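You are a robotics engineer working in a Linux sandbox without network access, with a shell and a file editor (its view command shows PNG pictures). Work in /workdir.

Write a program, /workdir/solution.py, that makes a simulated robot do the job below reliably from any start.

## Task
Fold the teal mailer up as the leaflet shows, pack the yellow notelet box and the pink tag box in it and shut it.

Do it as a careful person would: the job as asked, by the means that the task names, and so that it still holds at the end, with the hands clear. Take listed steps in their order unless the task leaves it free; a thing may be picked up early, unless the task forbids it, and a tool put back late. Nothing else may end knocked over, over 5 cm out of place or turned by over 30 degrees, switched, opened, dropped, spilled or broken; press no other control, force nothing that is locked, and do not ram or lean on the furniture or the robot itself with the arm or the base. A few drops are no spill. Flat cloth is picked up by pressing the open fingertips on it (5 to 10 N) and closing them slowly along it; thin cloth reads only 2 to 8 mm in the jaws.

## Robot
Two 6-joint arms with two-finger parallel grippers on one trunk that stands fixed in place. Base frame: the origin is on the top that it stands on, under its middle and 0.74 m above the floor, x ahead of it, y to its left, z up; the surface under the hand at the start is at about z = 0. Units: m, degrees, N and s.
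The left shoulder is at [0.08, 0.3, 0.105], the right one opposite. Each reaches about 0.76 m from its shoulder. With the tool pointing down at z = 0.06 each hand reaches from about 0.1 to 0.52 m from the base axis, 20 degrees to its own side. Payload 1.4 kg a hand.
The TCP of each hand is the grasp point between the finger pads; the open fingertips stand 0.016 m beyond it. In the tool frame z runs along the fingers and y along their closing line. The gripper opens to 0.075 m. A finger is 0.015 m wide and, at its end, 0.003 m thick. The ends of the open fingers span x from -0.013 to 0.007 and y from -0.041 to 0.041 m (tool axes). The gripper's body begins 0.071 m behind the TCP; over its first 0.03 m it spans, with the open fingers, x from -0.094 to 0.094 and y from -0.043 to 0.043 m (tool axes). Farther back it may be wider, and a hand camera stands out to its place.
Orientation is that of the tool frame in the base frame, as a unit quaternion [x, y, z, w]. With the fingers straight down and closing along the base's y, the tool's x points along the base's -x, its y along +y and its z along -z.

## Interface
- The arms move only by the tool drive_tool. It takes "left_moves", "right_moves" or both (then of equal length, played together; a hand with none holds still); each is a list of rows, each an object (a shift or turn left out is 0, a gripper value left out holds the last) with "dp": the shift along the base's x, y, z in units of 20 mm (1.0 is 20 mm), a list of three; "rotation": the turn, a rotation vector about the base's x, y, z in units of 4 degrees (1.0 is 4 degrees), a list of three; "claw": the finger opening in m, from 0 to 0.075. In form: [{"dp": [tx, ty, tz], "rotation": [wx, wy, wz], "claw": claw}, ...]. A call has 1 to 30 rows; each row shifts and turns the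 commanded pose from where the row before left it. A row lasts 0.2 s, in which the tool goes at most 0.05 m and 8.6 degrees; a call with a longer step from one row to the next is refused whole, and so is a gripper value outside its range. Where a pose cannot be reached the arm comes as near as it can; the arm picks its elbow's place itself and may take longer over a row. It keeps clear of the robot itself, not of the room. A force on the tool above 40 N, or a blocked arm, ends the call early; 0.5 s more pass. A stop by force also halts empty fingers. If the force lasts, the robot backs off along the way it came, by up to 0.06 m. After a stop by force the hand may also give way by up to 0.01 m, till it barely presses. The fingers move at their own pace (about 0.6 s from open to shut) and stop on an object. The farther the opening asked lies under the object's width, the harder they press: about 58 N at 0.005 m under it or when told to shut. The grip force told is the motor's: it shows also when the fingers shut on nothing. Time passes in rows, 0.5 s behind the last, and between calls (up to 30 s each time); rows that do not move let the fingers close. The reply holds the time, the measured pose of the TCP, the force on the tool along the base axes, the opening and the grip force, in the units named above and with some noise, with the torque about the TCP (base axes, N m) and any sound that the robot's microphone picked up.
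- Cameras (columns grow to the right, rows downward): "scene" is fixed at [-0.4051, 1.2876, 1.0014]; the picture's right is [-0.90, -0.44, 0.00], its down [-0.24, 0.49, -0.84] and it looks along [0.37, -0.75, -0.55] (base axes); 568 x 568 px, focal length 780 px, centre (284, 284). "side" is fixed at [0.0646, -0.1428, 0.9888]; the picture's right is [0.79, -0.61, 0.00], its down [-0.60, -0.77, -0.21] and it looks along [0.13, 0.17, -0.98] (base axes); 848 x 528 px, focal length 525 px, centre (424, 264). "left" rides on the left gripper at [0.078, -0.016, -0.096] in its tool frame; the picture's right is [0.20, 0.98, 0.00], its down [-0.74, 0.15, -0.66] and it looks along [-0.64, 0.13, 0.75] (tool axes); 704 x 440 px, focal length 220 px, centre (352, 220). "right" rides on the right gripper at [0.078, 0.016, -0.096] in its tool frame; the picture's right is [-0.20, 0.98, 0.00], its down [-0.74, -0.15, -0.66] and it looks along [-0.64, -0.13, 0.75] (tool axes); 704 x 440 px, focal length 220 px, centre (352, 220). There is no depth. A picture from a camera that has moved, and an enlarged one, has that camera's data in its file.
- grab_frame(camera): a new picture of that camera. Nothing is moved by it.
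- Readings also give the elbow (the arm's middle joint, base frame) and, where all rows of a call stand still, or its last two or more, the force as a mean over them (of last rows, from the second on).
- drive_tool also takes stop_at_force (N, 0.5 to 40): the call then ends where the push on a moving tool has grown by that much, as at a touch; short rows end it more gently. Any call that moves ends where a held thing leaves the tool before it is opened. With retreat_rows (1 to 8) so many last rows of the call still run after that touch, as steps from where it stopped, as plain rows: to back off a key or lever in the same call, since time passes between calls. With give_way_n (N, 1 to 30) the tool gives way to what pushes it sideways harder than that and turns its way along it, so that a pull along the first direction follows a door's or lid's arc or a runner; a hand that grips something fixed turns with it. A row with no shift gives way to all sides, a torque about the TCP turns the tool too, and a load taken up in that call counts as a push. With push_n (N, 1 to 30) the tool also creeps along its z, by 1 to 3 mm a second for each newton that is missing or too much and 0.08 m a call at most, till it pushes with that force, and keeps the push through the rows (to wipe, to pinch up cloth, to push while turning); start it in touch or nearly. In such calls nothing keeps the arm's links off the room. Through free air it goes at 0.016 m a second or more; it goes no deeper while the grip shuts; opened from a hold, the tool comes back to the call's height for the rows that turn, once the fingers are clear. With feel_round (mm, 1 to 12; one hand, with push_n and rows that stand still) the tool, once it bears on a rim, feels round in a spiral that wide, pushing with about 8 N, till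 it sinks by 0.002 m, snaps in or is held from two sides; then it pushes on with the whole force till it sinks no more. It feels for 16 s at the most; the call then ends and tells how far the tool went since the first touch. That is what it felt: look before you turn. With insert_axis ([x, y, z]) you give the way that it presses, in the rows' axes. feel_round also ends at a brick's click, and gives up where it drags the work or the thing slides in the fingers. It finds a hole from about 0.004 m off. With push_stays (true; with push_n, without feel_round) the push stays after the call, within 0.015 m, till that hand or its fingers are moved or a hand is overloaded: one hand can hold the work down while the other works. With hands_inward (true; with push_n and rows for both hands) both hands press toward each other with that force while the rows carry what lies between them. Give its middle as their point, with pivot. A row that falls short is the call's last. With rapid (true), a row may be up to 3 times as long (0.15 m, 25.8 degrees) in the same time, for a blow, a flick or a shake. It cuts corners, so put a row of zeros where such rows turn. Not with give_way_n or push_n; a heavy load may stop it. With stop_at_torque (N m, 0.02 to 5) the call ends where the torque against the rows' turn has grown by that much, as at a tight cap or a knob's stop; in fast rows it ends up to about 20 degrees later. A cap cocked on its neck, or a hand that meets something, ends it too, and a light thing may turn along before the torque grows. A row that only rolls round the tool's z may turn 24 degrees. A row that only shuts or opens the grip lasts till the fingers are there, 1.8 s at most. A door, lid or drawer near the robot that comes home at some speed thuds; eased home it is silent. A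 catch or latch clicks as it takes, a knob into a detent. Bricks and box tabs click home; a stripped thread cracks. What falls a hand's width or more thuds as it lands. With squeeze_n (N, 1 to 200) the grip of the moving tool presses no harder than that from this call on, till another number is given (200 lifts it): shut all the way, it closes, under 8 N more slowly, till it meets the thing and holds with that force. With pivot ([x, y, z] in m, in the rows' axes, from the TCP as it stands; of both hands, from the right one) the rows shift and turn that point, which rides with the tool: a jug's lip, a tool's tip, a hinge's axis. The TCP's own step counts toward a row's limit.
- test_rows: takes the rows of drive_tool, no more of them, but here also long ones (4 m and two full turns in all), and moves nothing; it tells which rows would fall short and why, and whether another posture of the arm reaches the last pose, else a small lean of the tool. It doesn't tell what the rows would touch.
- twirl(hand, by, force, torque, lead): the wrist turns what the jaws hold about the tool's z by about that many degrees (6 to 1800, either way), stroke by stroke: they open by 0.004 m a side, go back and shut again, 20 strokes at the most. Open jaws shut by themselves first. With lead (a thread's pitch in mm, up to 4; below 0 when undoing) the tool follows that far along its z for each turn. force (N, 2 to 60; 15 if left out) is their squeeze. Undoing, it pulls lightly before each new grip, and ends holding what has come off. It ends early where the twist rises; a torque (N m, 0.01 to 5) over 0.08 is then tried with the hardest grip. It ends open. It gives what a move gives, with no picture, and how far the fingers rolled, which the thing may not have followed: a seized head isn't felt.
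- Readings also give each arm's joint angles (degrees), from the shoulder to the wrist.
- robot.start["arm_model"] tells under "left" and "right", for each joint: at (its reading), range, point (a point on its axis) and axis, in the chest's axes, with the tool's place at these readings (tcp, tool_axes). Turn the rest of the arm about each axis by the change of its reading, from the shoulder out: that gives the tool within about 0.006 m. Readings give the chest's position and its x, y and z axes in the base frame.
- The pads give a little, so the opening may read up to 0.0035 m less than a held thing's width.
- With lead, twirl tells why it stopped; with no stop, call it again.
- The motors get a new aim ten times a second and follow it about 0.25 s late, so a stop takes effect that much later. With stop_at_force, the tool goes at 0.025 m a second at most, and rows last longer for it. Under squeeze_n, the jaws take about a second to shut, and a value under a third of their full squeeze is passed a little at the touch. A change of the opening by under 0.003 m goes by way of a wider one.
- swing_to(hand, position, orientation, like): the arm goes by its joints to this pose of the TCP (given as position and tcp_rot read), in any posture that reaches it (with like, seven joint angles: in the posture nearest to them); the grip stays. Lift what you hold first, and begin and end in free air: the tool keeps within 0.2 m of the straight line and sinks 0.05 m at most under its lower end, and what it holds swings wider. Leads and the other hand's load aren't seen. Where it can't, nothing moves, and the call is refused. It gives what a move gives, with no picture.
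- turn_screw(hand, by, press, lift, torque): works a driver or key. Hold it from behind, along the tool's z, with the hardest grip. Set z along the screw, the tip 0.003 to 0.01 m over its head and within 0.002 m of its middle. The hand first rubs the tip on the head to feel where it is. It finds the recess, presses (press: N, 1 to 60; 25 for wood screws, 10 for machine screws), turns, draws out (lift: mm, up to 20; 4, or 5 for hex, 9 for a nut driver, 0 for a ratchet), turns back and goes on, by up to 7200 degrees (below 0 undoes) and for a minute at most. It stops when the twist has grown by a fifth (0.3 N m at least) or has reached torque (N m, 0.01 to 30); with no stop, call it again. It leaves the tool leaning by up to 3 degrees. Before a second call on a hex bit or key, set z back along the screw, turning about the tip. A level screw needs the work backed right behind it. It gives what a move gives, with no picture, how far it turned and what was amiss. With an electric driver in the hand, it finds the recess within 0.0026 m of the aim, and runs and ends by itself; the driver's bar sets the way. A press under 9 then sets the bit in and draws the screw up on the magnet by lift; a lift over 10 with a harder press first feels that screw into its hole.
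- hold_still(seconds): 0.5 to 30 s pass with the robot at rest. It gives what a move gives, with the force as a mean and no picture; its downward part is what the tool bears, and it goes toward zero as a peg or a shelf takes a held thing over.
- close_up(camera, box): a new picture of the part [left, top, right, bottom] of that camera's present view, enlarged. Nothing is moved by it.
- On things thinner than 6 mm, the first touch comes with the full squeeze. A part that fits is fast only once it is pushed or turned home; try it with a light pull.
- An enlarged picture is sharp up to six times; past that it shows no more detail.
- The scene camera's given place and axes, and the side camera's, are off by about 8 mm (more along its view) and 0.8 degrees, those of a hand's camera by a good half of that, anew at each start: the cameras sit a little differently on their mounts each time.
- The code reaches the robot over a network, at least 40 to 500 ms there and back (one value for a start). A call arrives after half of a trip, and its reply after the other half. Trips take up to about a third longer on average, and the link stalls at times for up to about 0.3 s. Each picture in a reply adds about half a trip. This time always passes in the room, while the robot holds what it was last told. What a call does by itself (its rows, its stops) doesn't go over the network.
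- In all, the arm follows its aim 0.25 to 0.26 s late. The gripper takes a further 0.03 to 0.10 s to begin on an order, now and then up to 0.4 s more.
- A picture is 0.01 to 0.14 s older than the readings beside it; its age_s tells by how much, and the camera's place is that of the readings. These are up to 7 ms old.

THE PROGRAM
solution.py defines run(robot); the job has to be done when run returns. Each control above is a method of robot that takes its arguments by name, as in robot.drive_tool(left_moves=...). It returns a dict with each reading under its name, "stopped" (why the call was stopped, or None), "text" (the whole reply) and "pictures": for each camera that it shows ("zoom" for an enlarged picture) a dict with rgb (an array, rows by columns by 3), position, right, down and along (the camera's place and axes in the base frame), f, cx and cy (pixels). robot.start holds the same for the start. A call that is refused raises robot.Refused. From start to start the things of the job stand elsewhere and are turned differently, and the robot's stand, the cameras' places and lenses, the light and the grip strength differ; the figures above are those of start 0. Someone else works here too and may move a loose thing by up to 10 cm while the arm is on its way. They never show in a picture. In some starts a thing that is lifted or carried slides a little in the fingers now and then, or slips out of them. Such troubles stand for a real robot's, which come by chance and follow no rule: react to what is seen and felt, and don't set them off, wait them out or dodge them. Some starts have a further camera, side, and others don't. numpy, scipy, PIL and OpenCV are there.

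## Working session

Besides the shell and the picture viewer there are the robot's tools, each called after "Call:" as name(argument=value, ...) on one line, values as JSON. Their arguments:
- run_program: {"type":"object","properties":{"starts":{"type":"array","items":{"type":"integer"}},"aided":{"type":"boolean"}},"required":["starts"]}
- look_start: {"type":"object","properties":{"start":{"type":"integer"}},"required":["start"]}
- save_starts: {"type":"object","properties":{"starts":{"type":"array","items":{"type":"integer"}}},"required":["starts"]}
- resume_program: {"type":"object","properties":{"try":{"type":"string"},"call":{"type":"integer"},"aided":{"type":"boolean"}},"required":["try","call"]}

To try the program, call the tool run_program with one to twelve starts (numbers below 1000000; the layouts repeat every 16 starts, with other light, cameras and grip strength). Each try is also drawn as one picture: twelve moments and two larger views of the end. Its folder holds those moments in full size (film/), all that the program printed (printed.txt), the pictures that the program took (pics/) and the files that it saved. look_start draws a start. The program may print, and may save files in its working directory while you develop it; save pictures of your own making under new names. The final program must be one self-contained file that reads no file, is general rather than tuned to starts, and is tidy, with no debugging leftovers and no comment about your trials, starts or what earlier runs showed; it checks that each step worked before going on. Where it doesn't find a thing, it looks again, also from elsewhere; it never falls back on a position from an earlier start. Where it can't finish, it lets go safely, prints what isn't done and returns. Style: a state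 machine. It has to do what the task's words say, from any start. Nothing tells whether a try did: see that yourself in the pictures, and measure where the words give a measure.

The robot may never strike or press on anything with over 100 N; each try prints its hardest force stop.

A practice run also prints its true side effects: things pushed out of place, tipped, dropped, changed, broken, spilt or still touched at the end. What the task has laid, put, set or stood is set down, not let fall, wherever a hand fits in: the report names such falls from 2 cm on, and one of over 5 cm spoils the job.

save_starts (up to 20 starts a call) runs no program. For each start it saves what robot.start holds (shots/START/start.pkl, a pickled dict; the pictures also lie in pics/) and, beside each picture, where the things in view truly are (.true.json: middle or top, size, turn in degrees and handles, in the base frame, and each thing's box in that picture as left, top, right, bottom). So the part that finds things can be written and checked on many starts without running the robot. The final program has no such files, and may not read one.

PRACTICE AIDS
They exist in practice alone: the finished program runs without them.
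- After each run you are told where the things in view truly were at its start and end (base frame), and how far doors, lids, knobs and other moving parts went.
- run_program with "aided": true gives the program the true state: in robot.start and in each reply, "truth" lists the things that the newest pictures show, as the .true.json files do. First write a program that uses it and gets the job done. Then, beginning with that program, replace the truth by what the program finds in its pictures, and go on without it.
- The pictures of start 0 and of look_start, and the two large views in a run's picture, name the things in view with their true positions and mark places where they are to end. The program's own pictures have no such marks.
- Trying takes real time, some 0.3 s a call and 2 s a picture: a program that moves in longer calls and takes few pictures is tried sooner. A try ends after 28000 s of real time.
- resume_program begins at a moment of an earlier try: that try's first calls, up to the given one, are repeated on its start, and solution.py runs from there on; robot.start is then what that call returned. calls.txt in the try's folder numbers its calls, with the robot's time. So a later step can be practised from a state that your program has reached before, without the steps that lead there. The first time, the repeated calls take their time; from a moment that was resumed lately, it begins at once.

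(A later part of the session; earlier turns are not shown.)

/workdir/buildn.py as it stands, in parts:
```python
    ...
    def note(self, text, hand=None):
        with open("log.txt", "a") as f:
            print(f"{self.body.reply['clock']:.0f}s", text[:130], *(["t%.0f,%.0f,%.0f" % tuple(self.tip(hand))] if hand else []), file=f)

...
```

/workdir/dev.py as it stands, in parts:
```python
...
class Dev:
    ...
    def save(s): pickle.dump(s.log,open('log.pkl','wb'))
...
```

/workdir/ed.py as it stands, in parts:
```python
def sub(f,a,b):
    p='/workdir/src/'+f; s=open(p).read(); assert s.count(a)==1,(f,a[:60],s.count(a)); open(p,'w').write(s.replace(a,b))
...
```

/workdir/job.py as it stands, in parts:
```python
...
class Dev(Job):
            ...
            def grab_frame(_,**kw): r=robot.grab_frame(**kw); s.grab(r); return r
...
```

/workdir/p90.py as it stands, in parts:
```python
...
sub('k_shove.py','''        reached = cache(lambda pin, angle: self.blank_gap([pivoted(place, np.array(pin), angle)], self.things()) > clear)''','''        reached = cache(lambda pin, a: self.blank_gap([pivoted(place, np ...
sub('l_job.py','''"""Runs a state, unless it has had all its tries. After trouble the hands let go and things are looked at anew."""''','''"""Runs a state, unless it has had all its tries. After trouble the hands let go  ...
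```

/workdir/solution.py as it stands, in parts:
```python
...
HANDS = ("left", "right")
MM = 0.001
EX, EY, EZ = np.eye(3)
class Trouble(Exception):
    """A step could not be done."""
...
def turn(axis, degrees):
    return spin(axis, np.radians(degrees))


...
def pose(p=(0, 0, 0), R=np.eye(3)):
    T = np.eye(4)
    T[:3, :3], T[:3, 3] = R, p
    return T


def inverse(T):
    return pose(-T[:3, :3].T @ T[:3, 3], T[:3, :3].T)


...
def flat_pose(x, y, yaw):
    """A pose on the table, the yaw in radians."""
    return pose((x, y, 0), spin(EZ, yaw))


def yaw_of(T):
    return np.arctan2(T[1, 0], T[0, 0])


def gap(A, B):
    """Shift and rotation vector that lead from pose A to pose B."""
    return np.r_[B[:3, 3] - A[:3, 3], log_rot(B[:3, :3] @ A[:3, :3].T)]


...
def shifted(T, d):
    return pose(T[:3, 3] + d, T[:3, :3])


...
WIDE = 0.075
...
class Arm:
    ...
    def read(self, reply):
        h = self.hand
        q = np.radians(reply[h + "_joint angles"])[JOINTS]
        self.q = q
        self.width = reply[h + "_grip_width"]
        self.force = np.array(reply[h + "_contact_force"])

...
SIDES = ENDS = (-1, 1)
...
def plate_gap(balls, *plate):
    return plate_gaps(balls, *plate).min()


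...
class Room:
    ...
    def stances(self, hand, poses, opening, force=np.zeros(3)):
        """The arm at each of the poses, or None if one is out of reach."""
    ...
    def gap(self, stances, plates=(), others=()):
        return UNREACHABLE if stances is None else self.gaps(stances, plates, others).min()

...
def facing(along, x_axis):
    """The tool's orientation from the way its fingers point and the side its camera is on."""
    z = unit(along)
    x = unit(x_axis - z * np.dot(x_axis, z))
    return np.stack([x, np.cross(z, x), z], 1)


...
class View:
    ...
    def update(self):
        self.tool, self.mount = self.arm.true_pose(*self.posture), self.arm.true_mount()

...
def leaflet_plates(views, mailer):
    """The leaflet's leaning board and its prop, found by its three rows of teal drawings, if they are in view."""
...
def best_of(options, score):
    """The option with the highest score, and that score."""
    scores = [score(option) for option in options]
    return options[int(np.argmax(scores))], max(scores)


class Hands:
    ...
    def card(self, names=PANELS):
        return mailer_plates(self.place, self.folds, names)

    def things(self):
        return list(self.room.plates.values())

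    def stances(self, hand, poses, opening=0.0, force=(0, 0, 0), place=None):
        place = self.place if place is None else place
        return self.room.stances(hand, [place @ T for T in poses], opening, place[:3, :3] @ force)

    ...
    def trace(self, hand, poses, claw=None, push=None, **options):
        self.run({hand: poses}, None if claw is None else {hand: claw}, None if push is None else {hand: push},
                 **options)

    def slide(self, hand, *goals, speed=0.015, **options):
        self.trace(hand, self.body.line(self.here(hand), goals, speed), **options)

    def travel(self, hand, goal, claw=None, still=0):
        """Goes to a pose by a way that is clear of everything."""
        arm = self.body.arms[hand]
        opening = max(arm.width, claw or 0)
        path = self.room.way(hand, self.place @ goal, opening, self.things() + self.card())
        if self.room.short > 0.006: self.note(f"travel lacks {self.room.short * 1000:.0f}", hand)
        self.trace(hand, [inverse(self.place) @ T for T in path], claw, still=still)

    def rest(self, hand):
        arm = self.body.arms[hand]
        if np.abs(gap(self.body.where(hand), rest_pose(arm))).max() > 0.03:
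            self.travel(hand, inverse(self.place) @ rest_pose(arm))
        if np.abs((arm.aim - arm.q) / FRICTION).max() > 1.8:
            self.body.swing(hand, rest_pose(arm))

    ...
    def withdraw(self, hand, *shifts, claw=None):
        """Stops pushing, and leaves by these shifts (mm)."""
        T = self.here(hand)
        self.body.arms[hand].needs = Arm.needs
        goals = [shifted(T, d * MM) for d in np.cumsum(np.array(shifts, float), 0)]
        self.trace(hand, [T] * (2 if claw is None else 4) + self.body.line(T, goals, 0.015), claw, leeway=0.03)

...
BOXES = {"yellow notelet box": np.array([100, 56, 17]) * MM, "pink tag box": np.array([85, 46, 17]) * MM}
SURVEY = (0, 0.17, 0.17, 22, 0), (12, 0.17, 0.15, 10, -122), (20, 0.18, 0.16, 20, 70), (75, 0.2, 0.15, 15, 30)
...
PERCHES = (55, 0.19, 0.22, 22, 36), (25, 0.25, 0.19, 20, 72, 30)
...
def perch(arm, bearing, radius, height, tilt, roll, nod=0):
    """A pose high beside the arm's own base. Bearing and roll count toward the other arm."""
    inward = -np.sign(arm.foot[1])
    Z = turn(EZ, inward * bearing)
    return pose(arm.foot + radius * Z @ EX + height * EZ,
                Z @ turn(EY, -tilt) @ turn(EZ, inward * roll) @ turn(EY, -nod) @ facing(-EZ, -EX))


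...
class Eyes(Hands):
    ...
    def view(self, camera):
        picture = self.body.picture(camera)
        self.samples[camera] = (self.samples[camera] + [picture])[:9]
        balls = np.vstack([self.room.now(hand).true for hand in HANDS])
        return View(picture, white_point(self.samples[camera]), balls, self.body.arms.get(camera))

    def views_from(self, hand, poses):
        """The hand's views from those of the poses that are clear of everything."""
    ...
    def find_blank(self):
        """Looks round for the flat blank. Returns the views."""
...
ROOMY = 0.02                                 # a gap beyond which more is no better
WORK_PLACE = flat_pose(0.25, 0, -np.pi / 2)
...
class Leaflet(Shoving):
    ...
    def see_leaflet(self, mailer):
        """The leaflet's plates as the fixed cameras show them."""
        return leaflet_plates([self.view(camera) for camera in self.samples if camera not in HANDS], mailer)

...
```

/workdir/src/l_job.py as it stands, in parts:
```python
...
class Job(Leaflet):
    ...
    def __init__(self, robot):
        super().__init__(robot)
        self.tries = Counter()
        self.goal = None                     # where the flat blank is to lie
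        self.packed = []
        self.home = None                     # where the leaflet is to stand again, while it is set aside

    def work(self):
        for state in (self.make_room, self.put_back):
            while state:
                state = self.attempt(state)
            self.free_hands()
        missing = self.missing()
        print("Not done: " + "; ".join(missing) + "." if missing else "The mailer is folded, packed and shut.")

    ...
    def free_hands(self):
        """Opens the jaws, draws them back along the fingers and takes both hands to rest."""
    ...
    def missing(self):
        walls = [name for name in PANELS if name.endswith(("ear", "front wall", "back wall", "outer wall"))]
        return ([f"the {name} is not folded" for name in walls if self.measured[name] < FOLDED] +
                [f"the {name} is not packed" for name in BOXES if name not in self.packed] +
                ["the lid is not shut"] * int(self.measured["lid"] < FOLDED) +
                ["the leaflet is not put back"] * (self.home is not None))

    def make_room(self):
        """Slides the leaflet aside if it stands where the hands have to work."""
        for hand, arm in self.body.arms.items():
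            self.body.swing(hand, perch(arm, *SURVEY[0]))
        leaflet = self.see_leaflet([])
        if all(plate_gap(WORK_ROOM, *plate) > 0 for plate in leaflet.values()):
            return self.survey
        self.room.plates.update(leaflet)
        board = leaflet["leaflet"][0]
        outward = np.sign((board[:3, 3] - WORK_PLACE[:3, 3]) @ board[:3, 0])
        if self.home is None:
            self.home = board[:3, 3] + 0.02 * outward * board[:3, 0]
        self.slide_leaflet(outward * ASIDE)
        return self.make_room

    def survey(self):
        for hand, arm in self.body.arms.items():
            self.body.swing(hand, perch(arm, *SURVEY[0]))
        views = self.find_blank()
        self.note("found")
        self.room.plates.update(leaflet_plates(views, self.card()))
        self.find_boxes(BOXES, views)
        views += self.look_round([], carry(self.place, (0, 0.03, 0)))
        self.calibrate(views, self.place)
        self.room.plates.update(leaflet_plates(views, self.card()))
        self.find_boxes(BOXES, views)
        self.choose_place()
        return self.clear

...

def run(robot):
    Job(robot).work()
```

Call:
run_program(starts=[138,122], aided=true)

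```text
start 138: the program ran to its end; ended at 117 s after 51 calls; force stops 0; side effects: none; picture: runs/087_start138/film.png
truly, at the start (base frame, m): teal mailer middle [0.437, -0.261, 0.002], turned 4.0 degrees; yellow notelet box middle [0.225, -0.18, 0.009], turned -131.0 degrees; teal mailer inside top [0.437, -0.257, 0.003], turned 4.0 degrees; pink tag box middle [0.779, -0.107, 0.009], turned -55.0 degrees; teal mailer front wall middle [0.442, -0.346, 0.002], turned to 0.0 degrees (shut 90.0, open 0.0); teal mailer left outer wall middle [0.32, -0.268, 0.002], turned to -0.0 degrees (shut 90.0, open 0.0); teal mailer left front ear middle [0.332, -0.352, 0.002], turned to -0.0 degrees (shut 90.0, open 0.0); mailer leaflet middle [0.5, 0.182, 0.133], turned 8.0 degrees; teal mailer left wall top middle [0.287, -0.27, 0.002], turned to 0.0 degrees (shut 90.0, open 0.0); teal mailer back wall middle [0.431, -0.175, 0.002], turned to -0.0 degrees (shut 90.0, open 0.0); teal mailer left back ear middle [0.322, -0.183, 0.002], turned to 0.0 degrees (shut 90.0, open 0.0); teal mailer left inner wall middle [0.256, -0.272, 0.002], turned to 0.0 degrees (shut 90.0, open 0.0); teal mailer right front ear middle [0.552, -0.338, 0.002], turned to -0.0 degrees (shut 90.0, open 0.0); teal mailer right outer wall middle [0.554, -0.253, 0.002], turned to -0.0 degrees (shut 90.0, open 0.0); teal mailer right back ear middle [0.541, -0.17, 0.002], turned to 0.0 degrees (shut 90.0, open 0.0); teal mailer right wall top middle [0.586, -0.251, 0.002], turned to 0.0 degrees (shut 90.0, open 0.0)
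truly, at the end (base frame, m): teal mailer middle [0.437, -0.261, 0.002], turned 4.0 degrees; yellow notelet box middle [0.225, -0.18, 0.009], turned -131.0 degrees; teal mailer inside top [0.437, -0.257, 0.003], turned 4.0 degrees; pink tag box middle [0.779, -0.107, 0.009], turned -55.0 degrees; teal mailer left inner wall middle [0.256, -0.272, 0.002], turned to 0.0 degrees (shut 90.0, open 0.0); teal mailer left wall top middle [0.287, -0.27, 0.002], turned to 0.0 degrees (shut 90.0, open 0.0); teal mailer left outer wall middle [0.32, -0.268, 0.002], turned to -0.0 degrees (shut 90.0, open 0.0); teal mailer left front ear middle [0.332, -0.352, 0.002], turned to -0.0 degrees (shut 90.0, open 0.0); teal mailer left back ear middle [0.322, -0.183, 0.002], turned to 0.0 degrees (shut 90.0, open 0.0); teal mailer front wall middle [0.442, -0.346, 0.002], turned to 0.0 degrees (shut 90.0, open 0.0); teal mailer back wall middle [0.431, -0.175, 0.002], turned to -0.0 degrees (shut 90.0, open 0.0); teal mailer left lid wing middle [0.328, -0.097, 0.002], turned to 0.0 degrees (shut 90.0, open 0.0); teal mailer lid middle [0.426, -0.092, 0.002], turned to -0.0 degrees (shut 90.0, open 0.0); teal mailer right front ear middle [0.552, -0.338, 0.002], turned to -0.0 degrees (shut 90.0, open 0.0); teal mailer right outer wall middle [0.554, -0.253, 0.002], turned to -0.0 degrees (shut 90.0, open 0.0); teal mailer right back ear middle [0.541, -0.17, 0.002], turned to 0.0 degrees (shut 90.0, open 0.0)
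truly, parts that move: teal mailer front wall turns from 90 (shut) to 0 (open) degrees: 0 at the start, 0 to 0 on the way, 0 at the end; teal mailer left outer wall turns from 90 (shut) to 0 (open) degrees: -0 at the start, -0 to -0 on the way, -0 at the end; teal mailer left front ear turns from 90 (shut) to 0 (open) degrees: -0 at the start, -0 to -0 on the way, -0 at the end; teal mailer left wall top turns from 90 (shut) to 0 (open) degrees: 0 at the start, 0 to 0 on the way, 0 at the end; teal mailer back wall turns from 90 (shut) to 0 (open) degrees: -0 at the start, -0 to -0 on the way, -0 at the end; teal mailer left back ear turns from 90 (shut) to 0 (open) degrees: 0 at the start, 0 to 0 on the way, 0 at the end; teal mailer left inner wall turns from 90 (shut) to 0 (open) degrees: 0 at the start, 0 to 0 on the way, 0 at the end; teal mailer right front ear turns from 90 (shut) to 0 (open) degrees: -0 at the start, -0 to -0 on the way, -0 at the end
seen {'leaflet': [0.595, 0.08], 'prop': [0.564, 0.273]}
[]
Not done: the front wall is not folded; the back wall is not folded; the left front ear is not folded; the left back ear is not folded; the left outer wall is not folded; the right front ear is not folded; the right back ear is not folded; the right outer wall is not folded; the yellow notelet box is not packed; the pink tag box is not packed; the lid is not shut; the leaflet is not put back.
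seen {'leaflet': [0.725, 0.1], 'prop': [0.705, 0.294]}
[]
[]

start 122: the program ran to its end; ended at 22 s after 17 calls; force stops 0; side effects: none; picture: runs/087_start122/film.png
truly, at the start (base frame, m): teal mailer middle [0.437, -0.261, 0.002], turned 4.0 degrees; yellow notelet box middle [0.225, -0.18, 0.009], turned -131.0 degrees; teal mailer inside top [0.437, -0.257, 0.003], turned 4.0 degrees; pink tag box middle [0.779, -0.107, 0.009], turned -55.0 degrees; teal mailer front wall middle [0.442, -0.346, 0.002], turned to 0.0 degrees (shut 90.0, open 0.0); teal mailer left outer wall middle [0.32, -0.268, 0.002], turned to -0.0 degrees (shut 90.0, open 0.0); teal mailer left front ear middle [0.332, -0.352, 0.002], turned to -0.0 degrees (shut 90.0, open 0.0); mailer leaflet middle [0.503, 0.178, 0.133], turned 8.0 degrees; teal mailer left wall top middle [0.287, -0.27, 0.002], turned to 0.0 degrees (shut 90.0, open 0.0); teal mailer back wall middle [0.431, -0.175, 0.002], turned to -0.0 degrees (shut 90.0, open 0.0); teal mailer left back ear middle [0.322, -0.183, 0.002], turned to 0.0 degrees (shut 90.0, open 0.0); teal mailer left inner wall middle [0.256, -0.272, 0.002], turned to 0.0 degrees (shut 90.0, open 0.0); teal mailer right front ear middle [0.552, -0.338, 0.002], turned to -0.0 degrees (shut 90.0, open 0.0); teal mailer right outer wall middle [0.554, -0.253, 0.002], turned to -0.0 degrees (shut 90.0, open 0.0); teal mailer right back ear middle [0.541, -0.17, 0.002], turned to 0.0 degrees (shut 90.0, open 0.0); teal mailer right wall top middle [0.586, -0.251, 0.002], turned to 0.0 degrees (shut 90.0, open 0.0)
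truly, at the end (base frame, m): teal mailer middle [0.437, -0.261, 0.002], turned 4.0 degrees; yellow notelet box middle [0.225, -0.18, 0.009], turned -131.0 degrees; teal mailer inside top [0.437, -0.257, 0.003], turned 4.0 degrees; pink tag box middle [0.779, -0.107, 0.009], turned -55.0 degrees; teal mailer left inner wall middle [0.256, -0.272, 0.002], turned to 0.0 degrees (shut 90.0, open 0.0); teal mailer left wall top middle [0.287, -0.27, 0.002], turned to 0.0 degrees (shut 90.0, open 0.0); teal mailer left outer wall middle [0.32, -0.268, 0.002], turned to -0.0 degrees (shut 90.0, open 0.0); teal mailer left front ear middle [0.332, -0.352, 0.002], turned to -0.0 degrees (shut 90.0, open 0.0); teal mailer left back ear middle [0.322, -0.183, 0.002], turned to 0.0 degrees (shut 90.0, open 0.0); teal mailer front wall middle [0.442, -0.346, 0.002], turned to 0.0 degrees (shut 90.0, open 0.0); teal mailer back wall middle [0.431, -0.175, 0.002], turned to -0.0 degrees (shut 90.0, open 0.0); teal mailer left lid wing middle [0.328, -0.097, 0.002], turned to 0.0 degrees (shut 90.0, open 0.0); mailer leaflet middle [0.503, 0.178, 0.133], turned 8.0 degrees; teal mailer lid middle [0.426, -0.092, 0.002], turned to -0.0 degrees (shut 90.0, open 0.0); teal mailer right front ear middle [0.552, -0.338, 0.002], turned to -0.0 degrees (shut 90.0, open 0.0); teal mailer right outer wall middle [0.554, -0.253, 0.002], turned to -0.0 degrees (shut 90.0, open 0.0)
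truly, parts that move: teal mailer front wall turns from 90 (shut) to 0 (open) degrees: 0 at the start, 0 to 0 on the way, 0 at the end; teal mailer left outer wall turns from 90 (shut) to 0 (open) degrees: -0 at the start, -0 to -0 on the way, -0 at the end; teal mailer left front ear turns from 90 (shut) to 0 (open) degrees: -0 at the start, -0 to -0 on the way, -0 at the end; teal mailer left wall top turns from 90 (shut) to 0 (open) degrees: 0 at the start, 0 to 0 on the way, 0 at the end; teal mailer back wall turns from 90 (shut) to 0 (open) degrees: -0 at the start, -0 to -0 on the way, -0 at the end; teal mailer left back ear turns from 90 (shut) to 0 (open) degrees: 0 at the start, 0 to 0 on the way, 0 at the end; teal mailer left inner wall turns from 90 (shut) to 0 (open) degrees: 0 at the start, 0 to 0 on the way, 0 at the end; teal mailer right front ear turns from 90 (shut) to 0 (open) degrees: -0 at the start, -0 to -0 on the way, -0 at the end
seen {'leaflet': [0.575, 0.105], 'prop': [0.565, 0.3]}
[([0.503, 0.178, 0.133], 8.0)]
Not done: the front wall is not folded; the back wall is not folded; the left front ear is not folded; the left back ear is not folded; the left outer wall is not folded; the right front ear is not folded; the right back ear is not folded; the right outer wall is not folded; the yellow notelet box is not packed; the pink tag box is not packed; the lid is not shut.
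seen {'leaflet': [0.58, 0.105], 'prop': [0.56, 0.299]}
[([0.503, 0.178, 0.133], 8.0)]
[([0.503, 0.178, 0.133], 8.0)]
```

```bash
cd /workdir && cat d33.txt; cat runs/087_start138/log.txt; cat runs/087_start122/log.txt; ls runs/087_start138/pics runs/087_start122/pics | grep png | tr '\n' ' '; python -c "
from PIL import Image, ImageDraw
import glob,os
fs=[f for r in (138,122) for f in sorted(glob.glob(f'runs/087_start{r}/pics/*.png')) if 'scene' in f or 'side' in f]
fs=[f for f in fs if 'scene' in f][:11]+[f for f in fs if 'side' in f][1:2]
o=Image.new('RGB',(4*400,3*400))
for k,f in enumerate(fs):
    i=Image.open(f); i.thumbnail((400,400)); ImageDraw.Draw(i).text((3,3),f[5:],fill='red'); o.paste(i,((k%4)*400,(k//4)*400))
o.save('v087.png')
"
```

```text
128 2 best 57 at 0.45,0.09,282 gap 0.123 | second 22 at 0.46,-0.16,267
129 2 best 60 at 0.47,0.08,267 gap 0.141 | second 22 at 0.46,-0.19,270
130 2 best 49 at 0.47,0.19,282 gap 0.157 | second 21 at 0.43,0.47,276
131 2 best 53 at 0.47,-0.09,279 gap 0.128 | second 21 at 0.42,0.18,282
132 2 best 39 at -0.18,0.04,105 gap 0.298 | second 18 at -0.12,-0.22,99
133 2 best 35 at -0.11,0.08,84 gap 0.270 | second 15 at -0.15,-0.21,81
134 2 best 34 at 0.45,0.00,279 gap 0.115 | second 19 at 0.49,-0.27,273
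135 2 best 23 at -0.15,-0.24,105 gap 0.325 | second 13 at -0.09,-0.54,96
136 2 best 50 at -0.11,-0.17,90 gap 0.284 | second 20 at -0.13,-0.45,81
137 2 best 58 at -0.07,-0.25,87 gap 0.242 | second 21 at -0.04,0.01,81
138 2 best 58 at 0.53,0.08,6 gap -0.048 | second 22 at 0.80,0.09,0
139 2 best 33 at 0.41,-0.17,282 gap 0.094 | second 17 at 0.55,-0.34,285
112 2 best 32 at 0.50,0.07,279 gap 0.163 | second 16 at 0.61,-0.07,138
113 2 best 58 at 0.46,0.09,267 gap 0.134 | second 20 at 0.47,0.36,270
114 2 best 31 at 0.48,0.21,285 gap 0.170 | second 17 at 0.42,0.47,282
115 2 best 48 at 0.47,-0.07,279 gap 0.126 | second 21 at 0.63,-0.27,288
125 2 best 52 at -0.13,0.24,102 gap 0.273 | second 21 at -0.18,0.49,96
126 2 best 26 at -0.15,0.10,90 gap 0.321 | second 19 at -0.13,0.34,78
127 2 best 41 at -0.07,-0.04,87 gap 0.237 | second 17 at -0.07,-0.31,93
0s == make_room 
3s leaflet [530.  80.] 6 by 0.200 left [-1, 45, -1] room 0.020
17s pinched 0.0026 t373,206,239
22s slid t568,231,237
28s == make_room 
30s == survey 
30s survey {'leaflet': [0.729, 0.101], 'prop': [0.709, 0.295]}
49s == put_back 
49s leaflet [595.  80.] 9 by -0.044 left [-1, 45, -1] room 0.020
62s pinched 0.0003 t34,454,236
65s slid t-9,452,240
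70s == put_back 
70s leaflet [595.  80.] 9 by -0.044 left [-1, 45, -1] room 0.020
83s pinched 0.0 t35,455,236
86s slid t-10,452,239
91s == put_back 
91s leaflet [595.  80.] 9 by -0.044 left [-1, 45, -1] room 0.020
104s pinched 0.0001 t33,452,239
106s slid t-9,451,239
112s == put_back 
0s == make_room 
3s == survey 
3s survey {}
19s == put_back 
000_left.png 000_right.png 000_scene.png 000_side.png 003_scene.png 004_side.png 005_scene.png 006_side.png 007_scene.png 015_scene.png 016_side.png 017_scene.png 018_right.png 000_left.png 000_right.png 000_scene.png 000_side.png 003_scene.png 004_side.png 017_scene.png 018_side.png 019_scene.png 020_side.png 021_scene.png 030_scene.png 031_side.png 041_scene.png 042_side.png 052_scene.png 053_side.png 063_scene.png 064_side.png 065_scene.png 066_right.png 
```

View /workdir/v087.png

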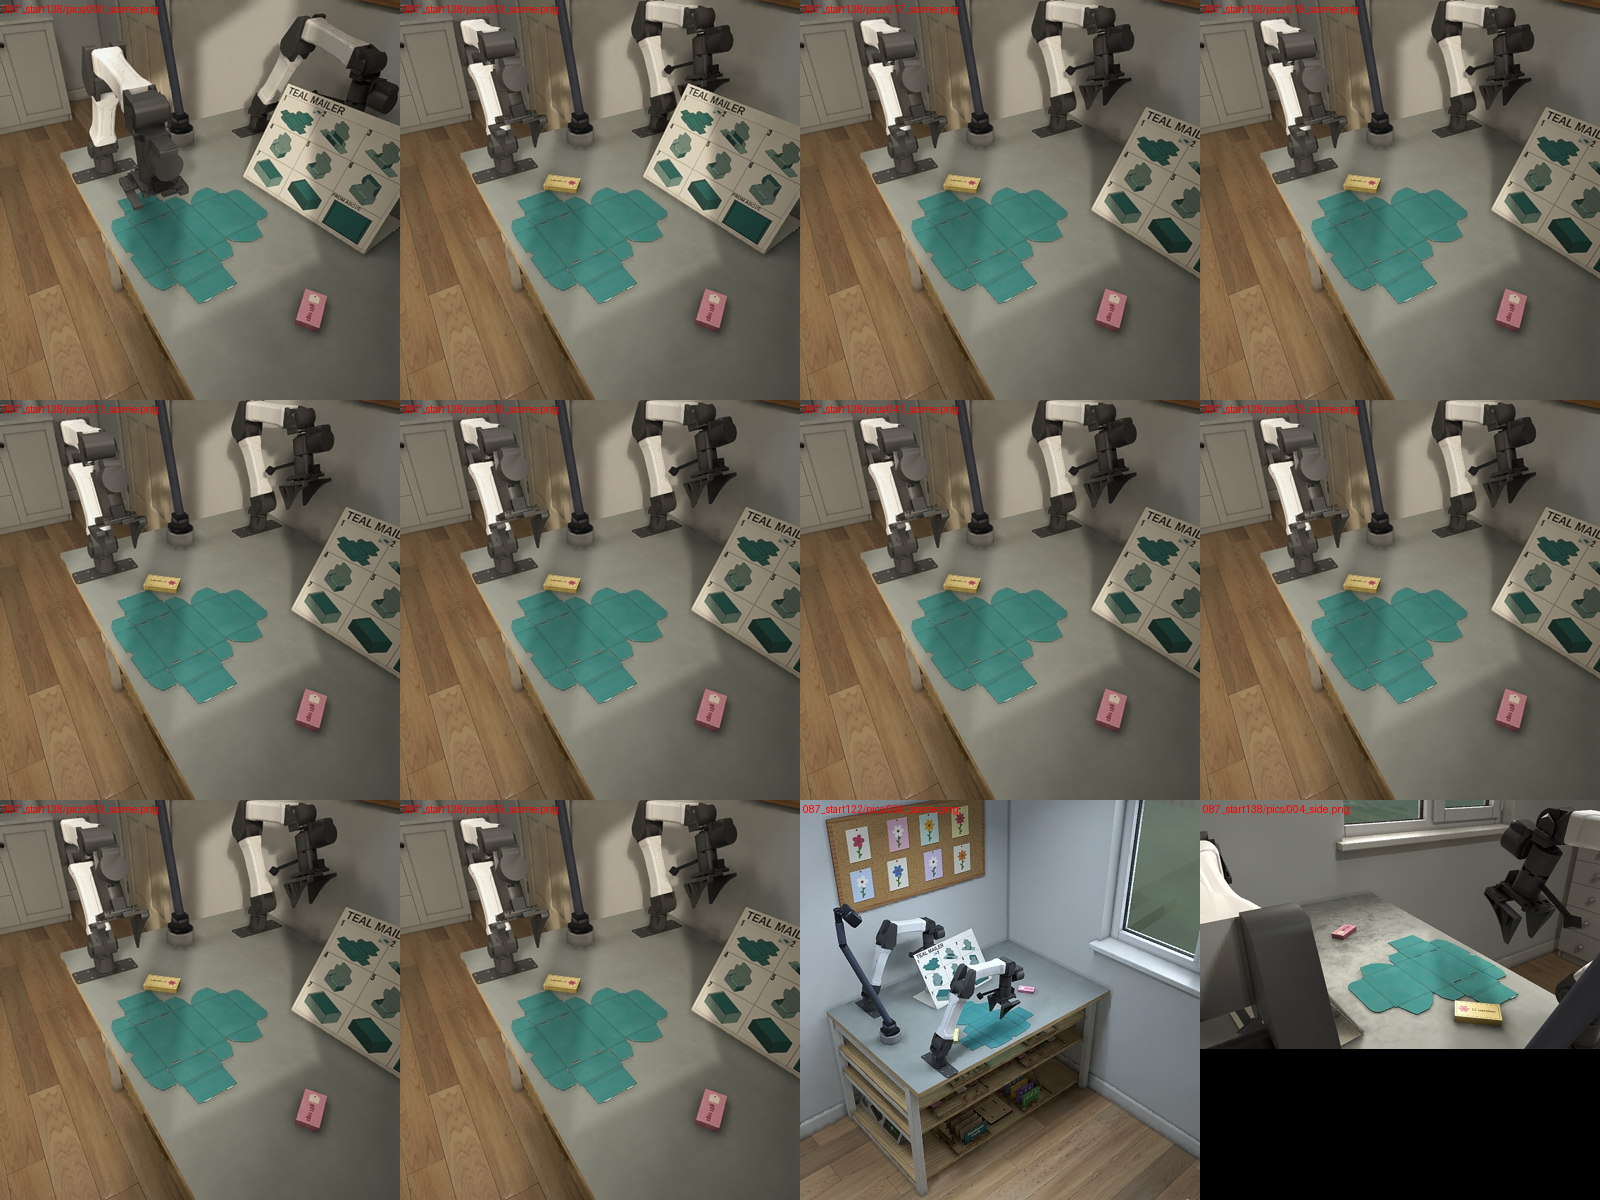

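View /workdir/runs/087_start138/film.png

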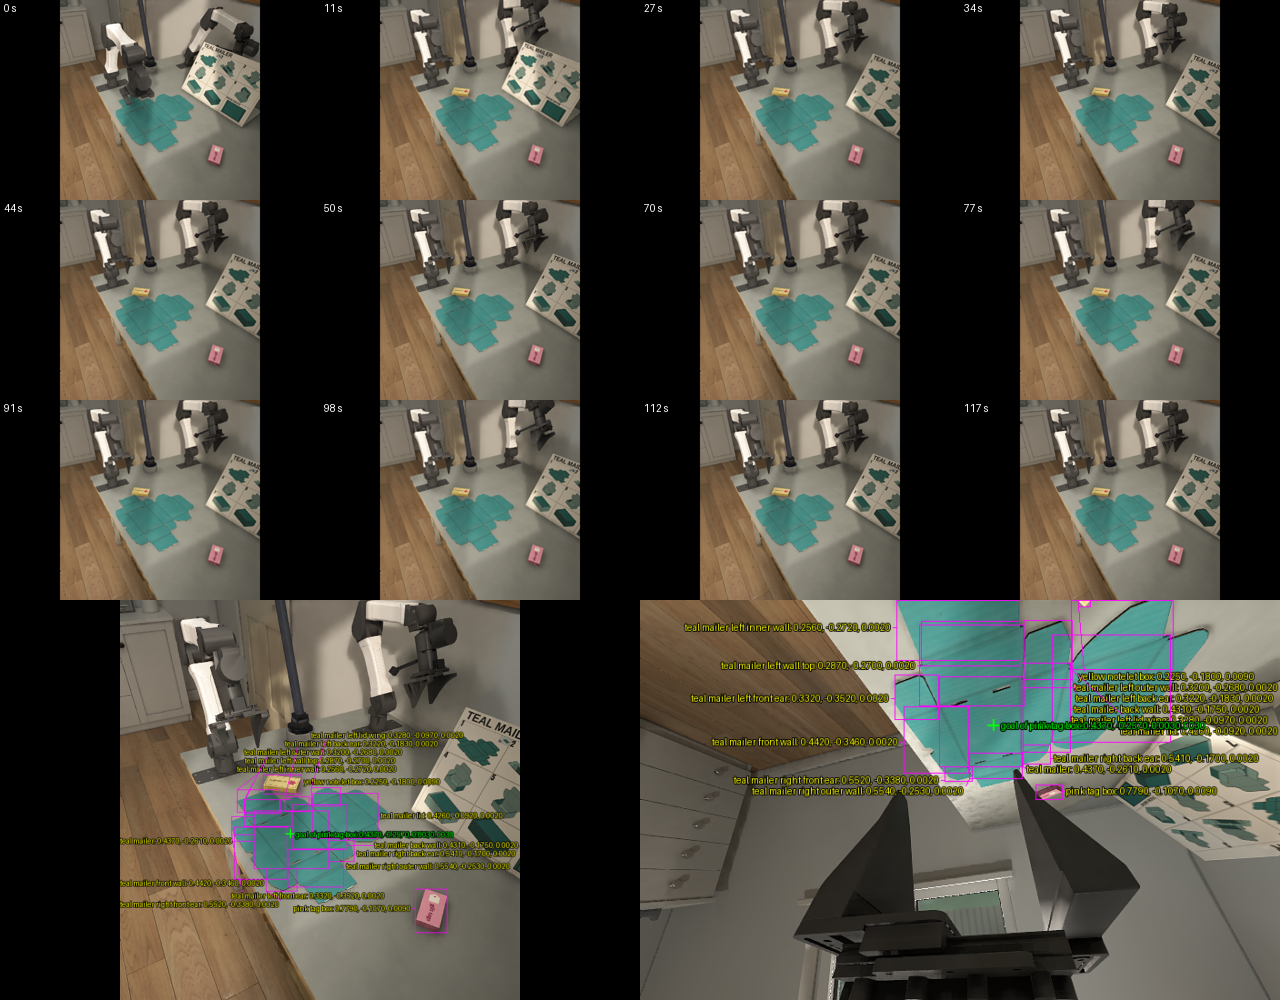

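```bash
cd /workdir && cat > src/k_stand.py <<'E'


# ---------------------------------------------------------------- the leaflet

WORK_ROOM = np.array([(0.25, side * 0.15, 0.15, 0.11) for side in SIDES])    # balls that the hands need to be free
ASIDE, BACK = 0.2, 0.185                     # how far the leaflet is slid out of their way, and back up to the mailer


def work_gap(plates):
    return min([np.inf] + [plate_gap(WORK_ROOM, *plate) for plate in plates.values()])


class Leaflet(Shoving):
    """Slides the leaflet along its foot, pinched at its top edge."""

    def find_leaflet(self, mailer):
        """Measures the leaflet's place with the hand that faces it."""
        board = self.room.plates["leaflet"][0]
        hand, arm = max(self.body.arms.items(), key=lambda item: item[1].foot @ board[:3, 2])
        views = self.views_from(hand, [perch(arm, *numbers) for numbers in (SURVEY[0], SURVEY[3], PERCHES[0])])
        self.rest(hand)
        self.room.plates.update(leaflet_plates(views, mailer))

    def slide_leaflet(self, distance):
        """Slides it away from the work place by a distance (m). Returns its plates."""
        board = self.room.plates["leaflet"][0]
        way = distance * np.sign((board[:3, 3] - WORK_PLACE[:3, 3]) @ board[:3, 0]) * board[:3, 0]
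        moved = {name: (shifted(plate[0], way), *plate[1:])
                 for name, plate in self.room.plates.items() if name not in BOXES}

        def grip(end, slant, flip):
            return board @ pose((end * 0.155, 0.29, 0), facing(turn(EZ, -end * slant) @ -EY, flip * EX))

        def room(option):
            hand, T = option[0], grip(*option[1:])
            return min(ROOMY, *(self.room.gap(self.room.stances(hand, [G @ pose(-0.05 * EZ), G], WIDE), plates)
                                for G, plates in ((T, self.things()), (shifted(T, way), moved.values()))))

        def check():
            if self.body.arms[hand].width < 0.001:
                raise Trouble(f"the {hand} hand does not hold the leaflet")

        (hand, *numbers), spare = best_of(list(product(HANDS, ENDS, (45, 35, 55, 20, 0), (1, -1))), room)
        self.note(f"leaflet {board[:2, 3] / MM} {np.degrees(yaw_of(board)):.0f} by {distance:.3f} {hand} {numbers} room {spare:.3f}")
        if spare < 0.003:
            raise Trouble("the hands have no room to take the leaflet")
        taken, put = (inverse(self.place) @ shifted(grip(*numbers), d) for d in (0 * way, way))
        self.travel(hand, taken @ pose(-0.05 * EZ), WIDE)
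        self.slide(hand, taken, speed=0.01, still=1)
        self.trace(hand, [taken] * 8, np.linspace(WIDE, 0, 8), still=2)
        self.note(f"pinched {self.body.arms[hand].width}", hand)
        check()
        self.slide(hand, shifted(taken, 0.003 * EZ), shifted(put, 0.003 * EZ), put, speed=0.01, still=1)
        self.note(f"slid {self.body.arms[hand].width}", hand)
        check()
        self.room.plates.update(moved)
        self.withdraw(hand, -60 * put[:3, 2], claw=WIDE)
        return moved
E
python - <<'E'
from ed import *
f='l_job.py'
sub(f,'''        self.home = None                     # where the leaflet is to stand again, while it is set aside
''','''        self.aside = {}                      # the leaflet's plates while it is set aside
''')
sub(f,'''* (self.home is not None))''','''* bool(self.aside))''')
s=open('src/l_job.py').read()
a=s.index('        leaflet = self.see_leaflet([])'); b=s.index('        views = self.find_blank()')
s=s[:a]+'''        leaflet = leaflet_plates([self.view(camera) for camera in self.samples if camera not in HANDS], [])
        self.note(f"gap {work_gap(leaflet):.3f}")
        if work_gap(leaflet) < 0.09:
            self.room.plates.update(leaflet)
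            self.find_leaflet([])
        if work_gap(self.room.plates) < 0:
            self.aside = self.slide_leaflet(ASIDE)
            self.free_hands()
        return self.survey

    def survey(self):
'''+s[b:]
a=s.index('        if self.home is None:\n            return None'); b=s.index('\n\ndef run(robot)')
s=s[:a]+'''        if self.aside:
            self.room.plates.update(self.aside)
            if self.tries["put_back"] > 1:
                self.find_leaflet(self.card())
            self.slide_leaflet(-BACK)
            self.aside = {}
        return None
'''+s[b:]
open('src/l_job.py','w').write(s)
E
sed -n 1,80p src/l_job.py; python buildn.py; cat >> solution.py <<'E'


class Exp(Noted):
    def survey(self):
        self.show()
        self.place = flat_pose(0.43, -0.26, 0.07)
        return None

    def show(self):
        for c in ("scene", "right"):
            r = self.robot.grab_frame(camera=c)
            print([(t["centre"], t["yaw"]) for t in r.get("truth", []) if "leaflet" in t["name"]])

    def missing(self):
        self.show()
        return []


def run(robot):
    Exp(robot).work()
E
```

```text
# ---------------------------------------------------------------- the job

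PATIENCE = {"assess": 50, "bring": 16, "centre": 4, "front_ear": 6, "side_wall": 6, "fill": 5, "shut": 4}
LONGEST = 2700                               # s after which no further step is begun


class Job(Leaflet):
    """A state machine: each state does one step, sees how it went and returns the state to go on with."""

    def __init__(self, robot):
        super().__init__(robot)
        self.tries = Counter()
        self.goal = None                     # where the flat blank is to lie
        self.packed = []
        self.aside = {}                      # the leaflet's plates while it is set aside

    def work(self):
        for state in (self.make_room, self.put_back):
            while state:
                state = self.attempt(state)
            self.free_hands()
        missing = self.missing()
        print("Not done: " + "; ".join(missing) + "." if missing else "The mailer is folded, packed and shut.")

    def attempt(self, state):
        """Runs a state, unless it has had all its tries. After trouble the hands let go and take a new look."""
        name = state.__name__
        self.tries[name] += 1
        if self.tries[name] > PATIENCE.get(name, 3) or (self.body.reply["clock"] > LONGEST and name != "put_back"):
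            return None
        try:
            return state()
        except (Trouble, self.robot.Refused, np.linalg.LinAlgError) as trouble:
            print(f"{name}: {trouble}")
            self.free_hands()
            if name in ("make_room", "survey", "clear", "bring", "settle", "put_back"):
                return state
            return self.search if name in ("assess", "search") else self.assess

    def free_hands(self):
        """Opens the jaws, draws them back along the fingers and takes both hands to rest."""
        self.folds.update({name: min(angle, 100) for name, angle in self.folds.items()}, floor=0)
        for hand, arm in self.body.arms.items():
            arm.load, arm.needs = Arm.load, Arm.needs
        for hand, arm in self.body.arms.items():
            try:
                if np.abs(gap(self.body.where(hand), rest_pose(arm))).max() > 0.03:
                    self.back_out(hand)
                self.rest(hand)
            except (Trouble, self.robot.Refused):
                with suppress(self.robot.Refused):
                    self.body.swing(hand, rest_pose(arm))

    def missing(self):
        walls = [name for name in PANELS if name.endswith(("ear", "front wall", "back wall", "outer wall"))]
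        return ([f"the {name} is not folded" for name in walls if self.measured[name] < FOLDED] +
                [f"the {name} is not packed" for name in BOXES if name not in self.packed] +
                ["the lid is not shut"] * int(self.measured["lid"] < FOLDED) +
                ["the leaflet is not put back"] * bool(self.aside))

    def make_room(self):
        """Slides the leaflet aside if it stands where the hands have to work."""
        for hand, arm in self.body.arms.items():
            self.body.swing(hand, perch(arm, *SURVEY[0]))
        leaflet = leaflet_plates([self.view(camera) for camera in self.samples if camera not in HANDS], [])
        self.note(f"gap {work_gap(leaflet):.3f}")
        if work_gap(leaflet) < 0.09:
            self.room.plates.update(leaflet)
            self.find_leaflet([])
        if work_gap(self.room.plates) < 0:
            self.aside = self.slide_leaflet(ASIDE)
            self.free_hands()
        return self.survey

    def survey(self):
        views = self.find_blank()
        self.note("found")
        self.room.plates.update(leaflet_plates(views, self.card()))
```

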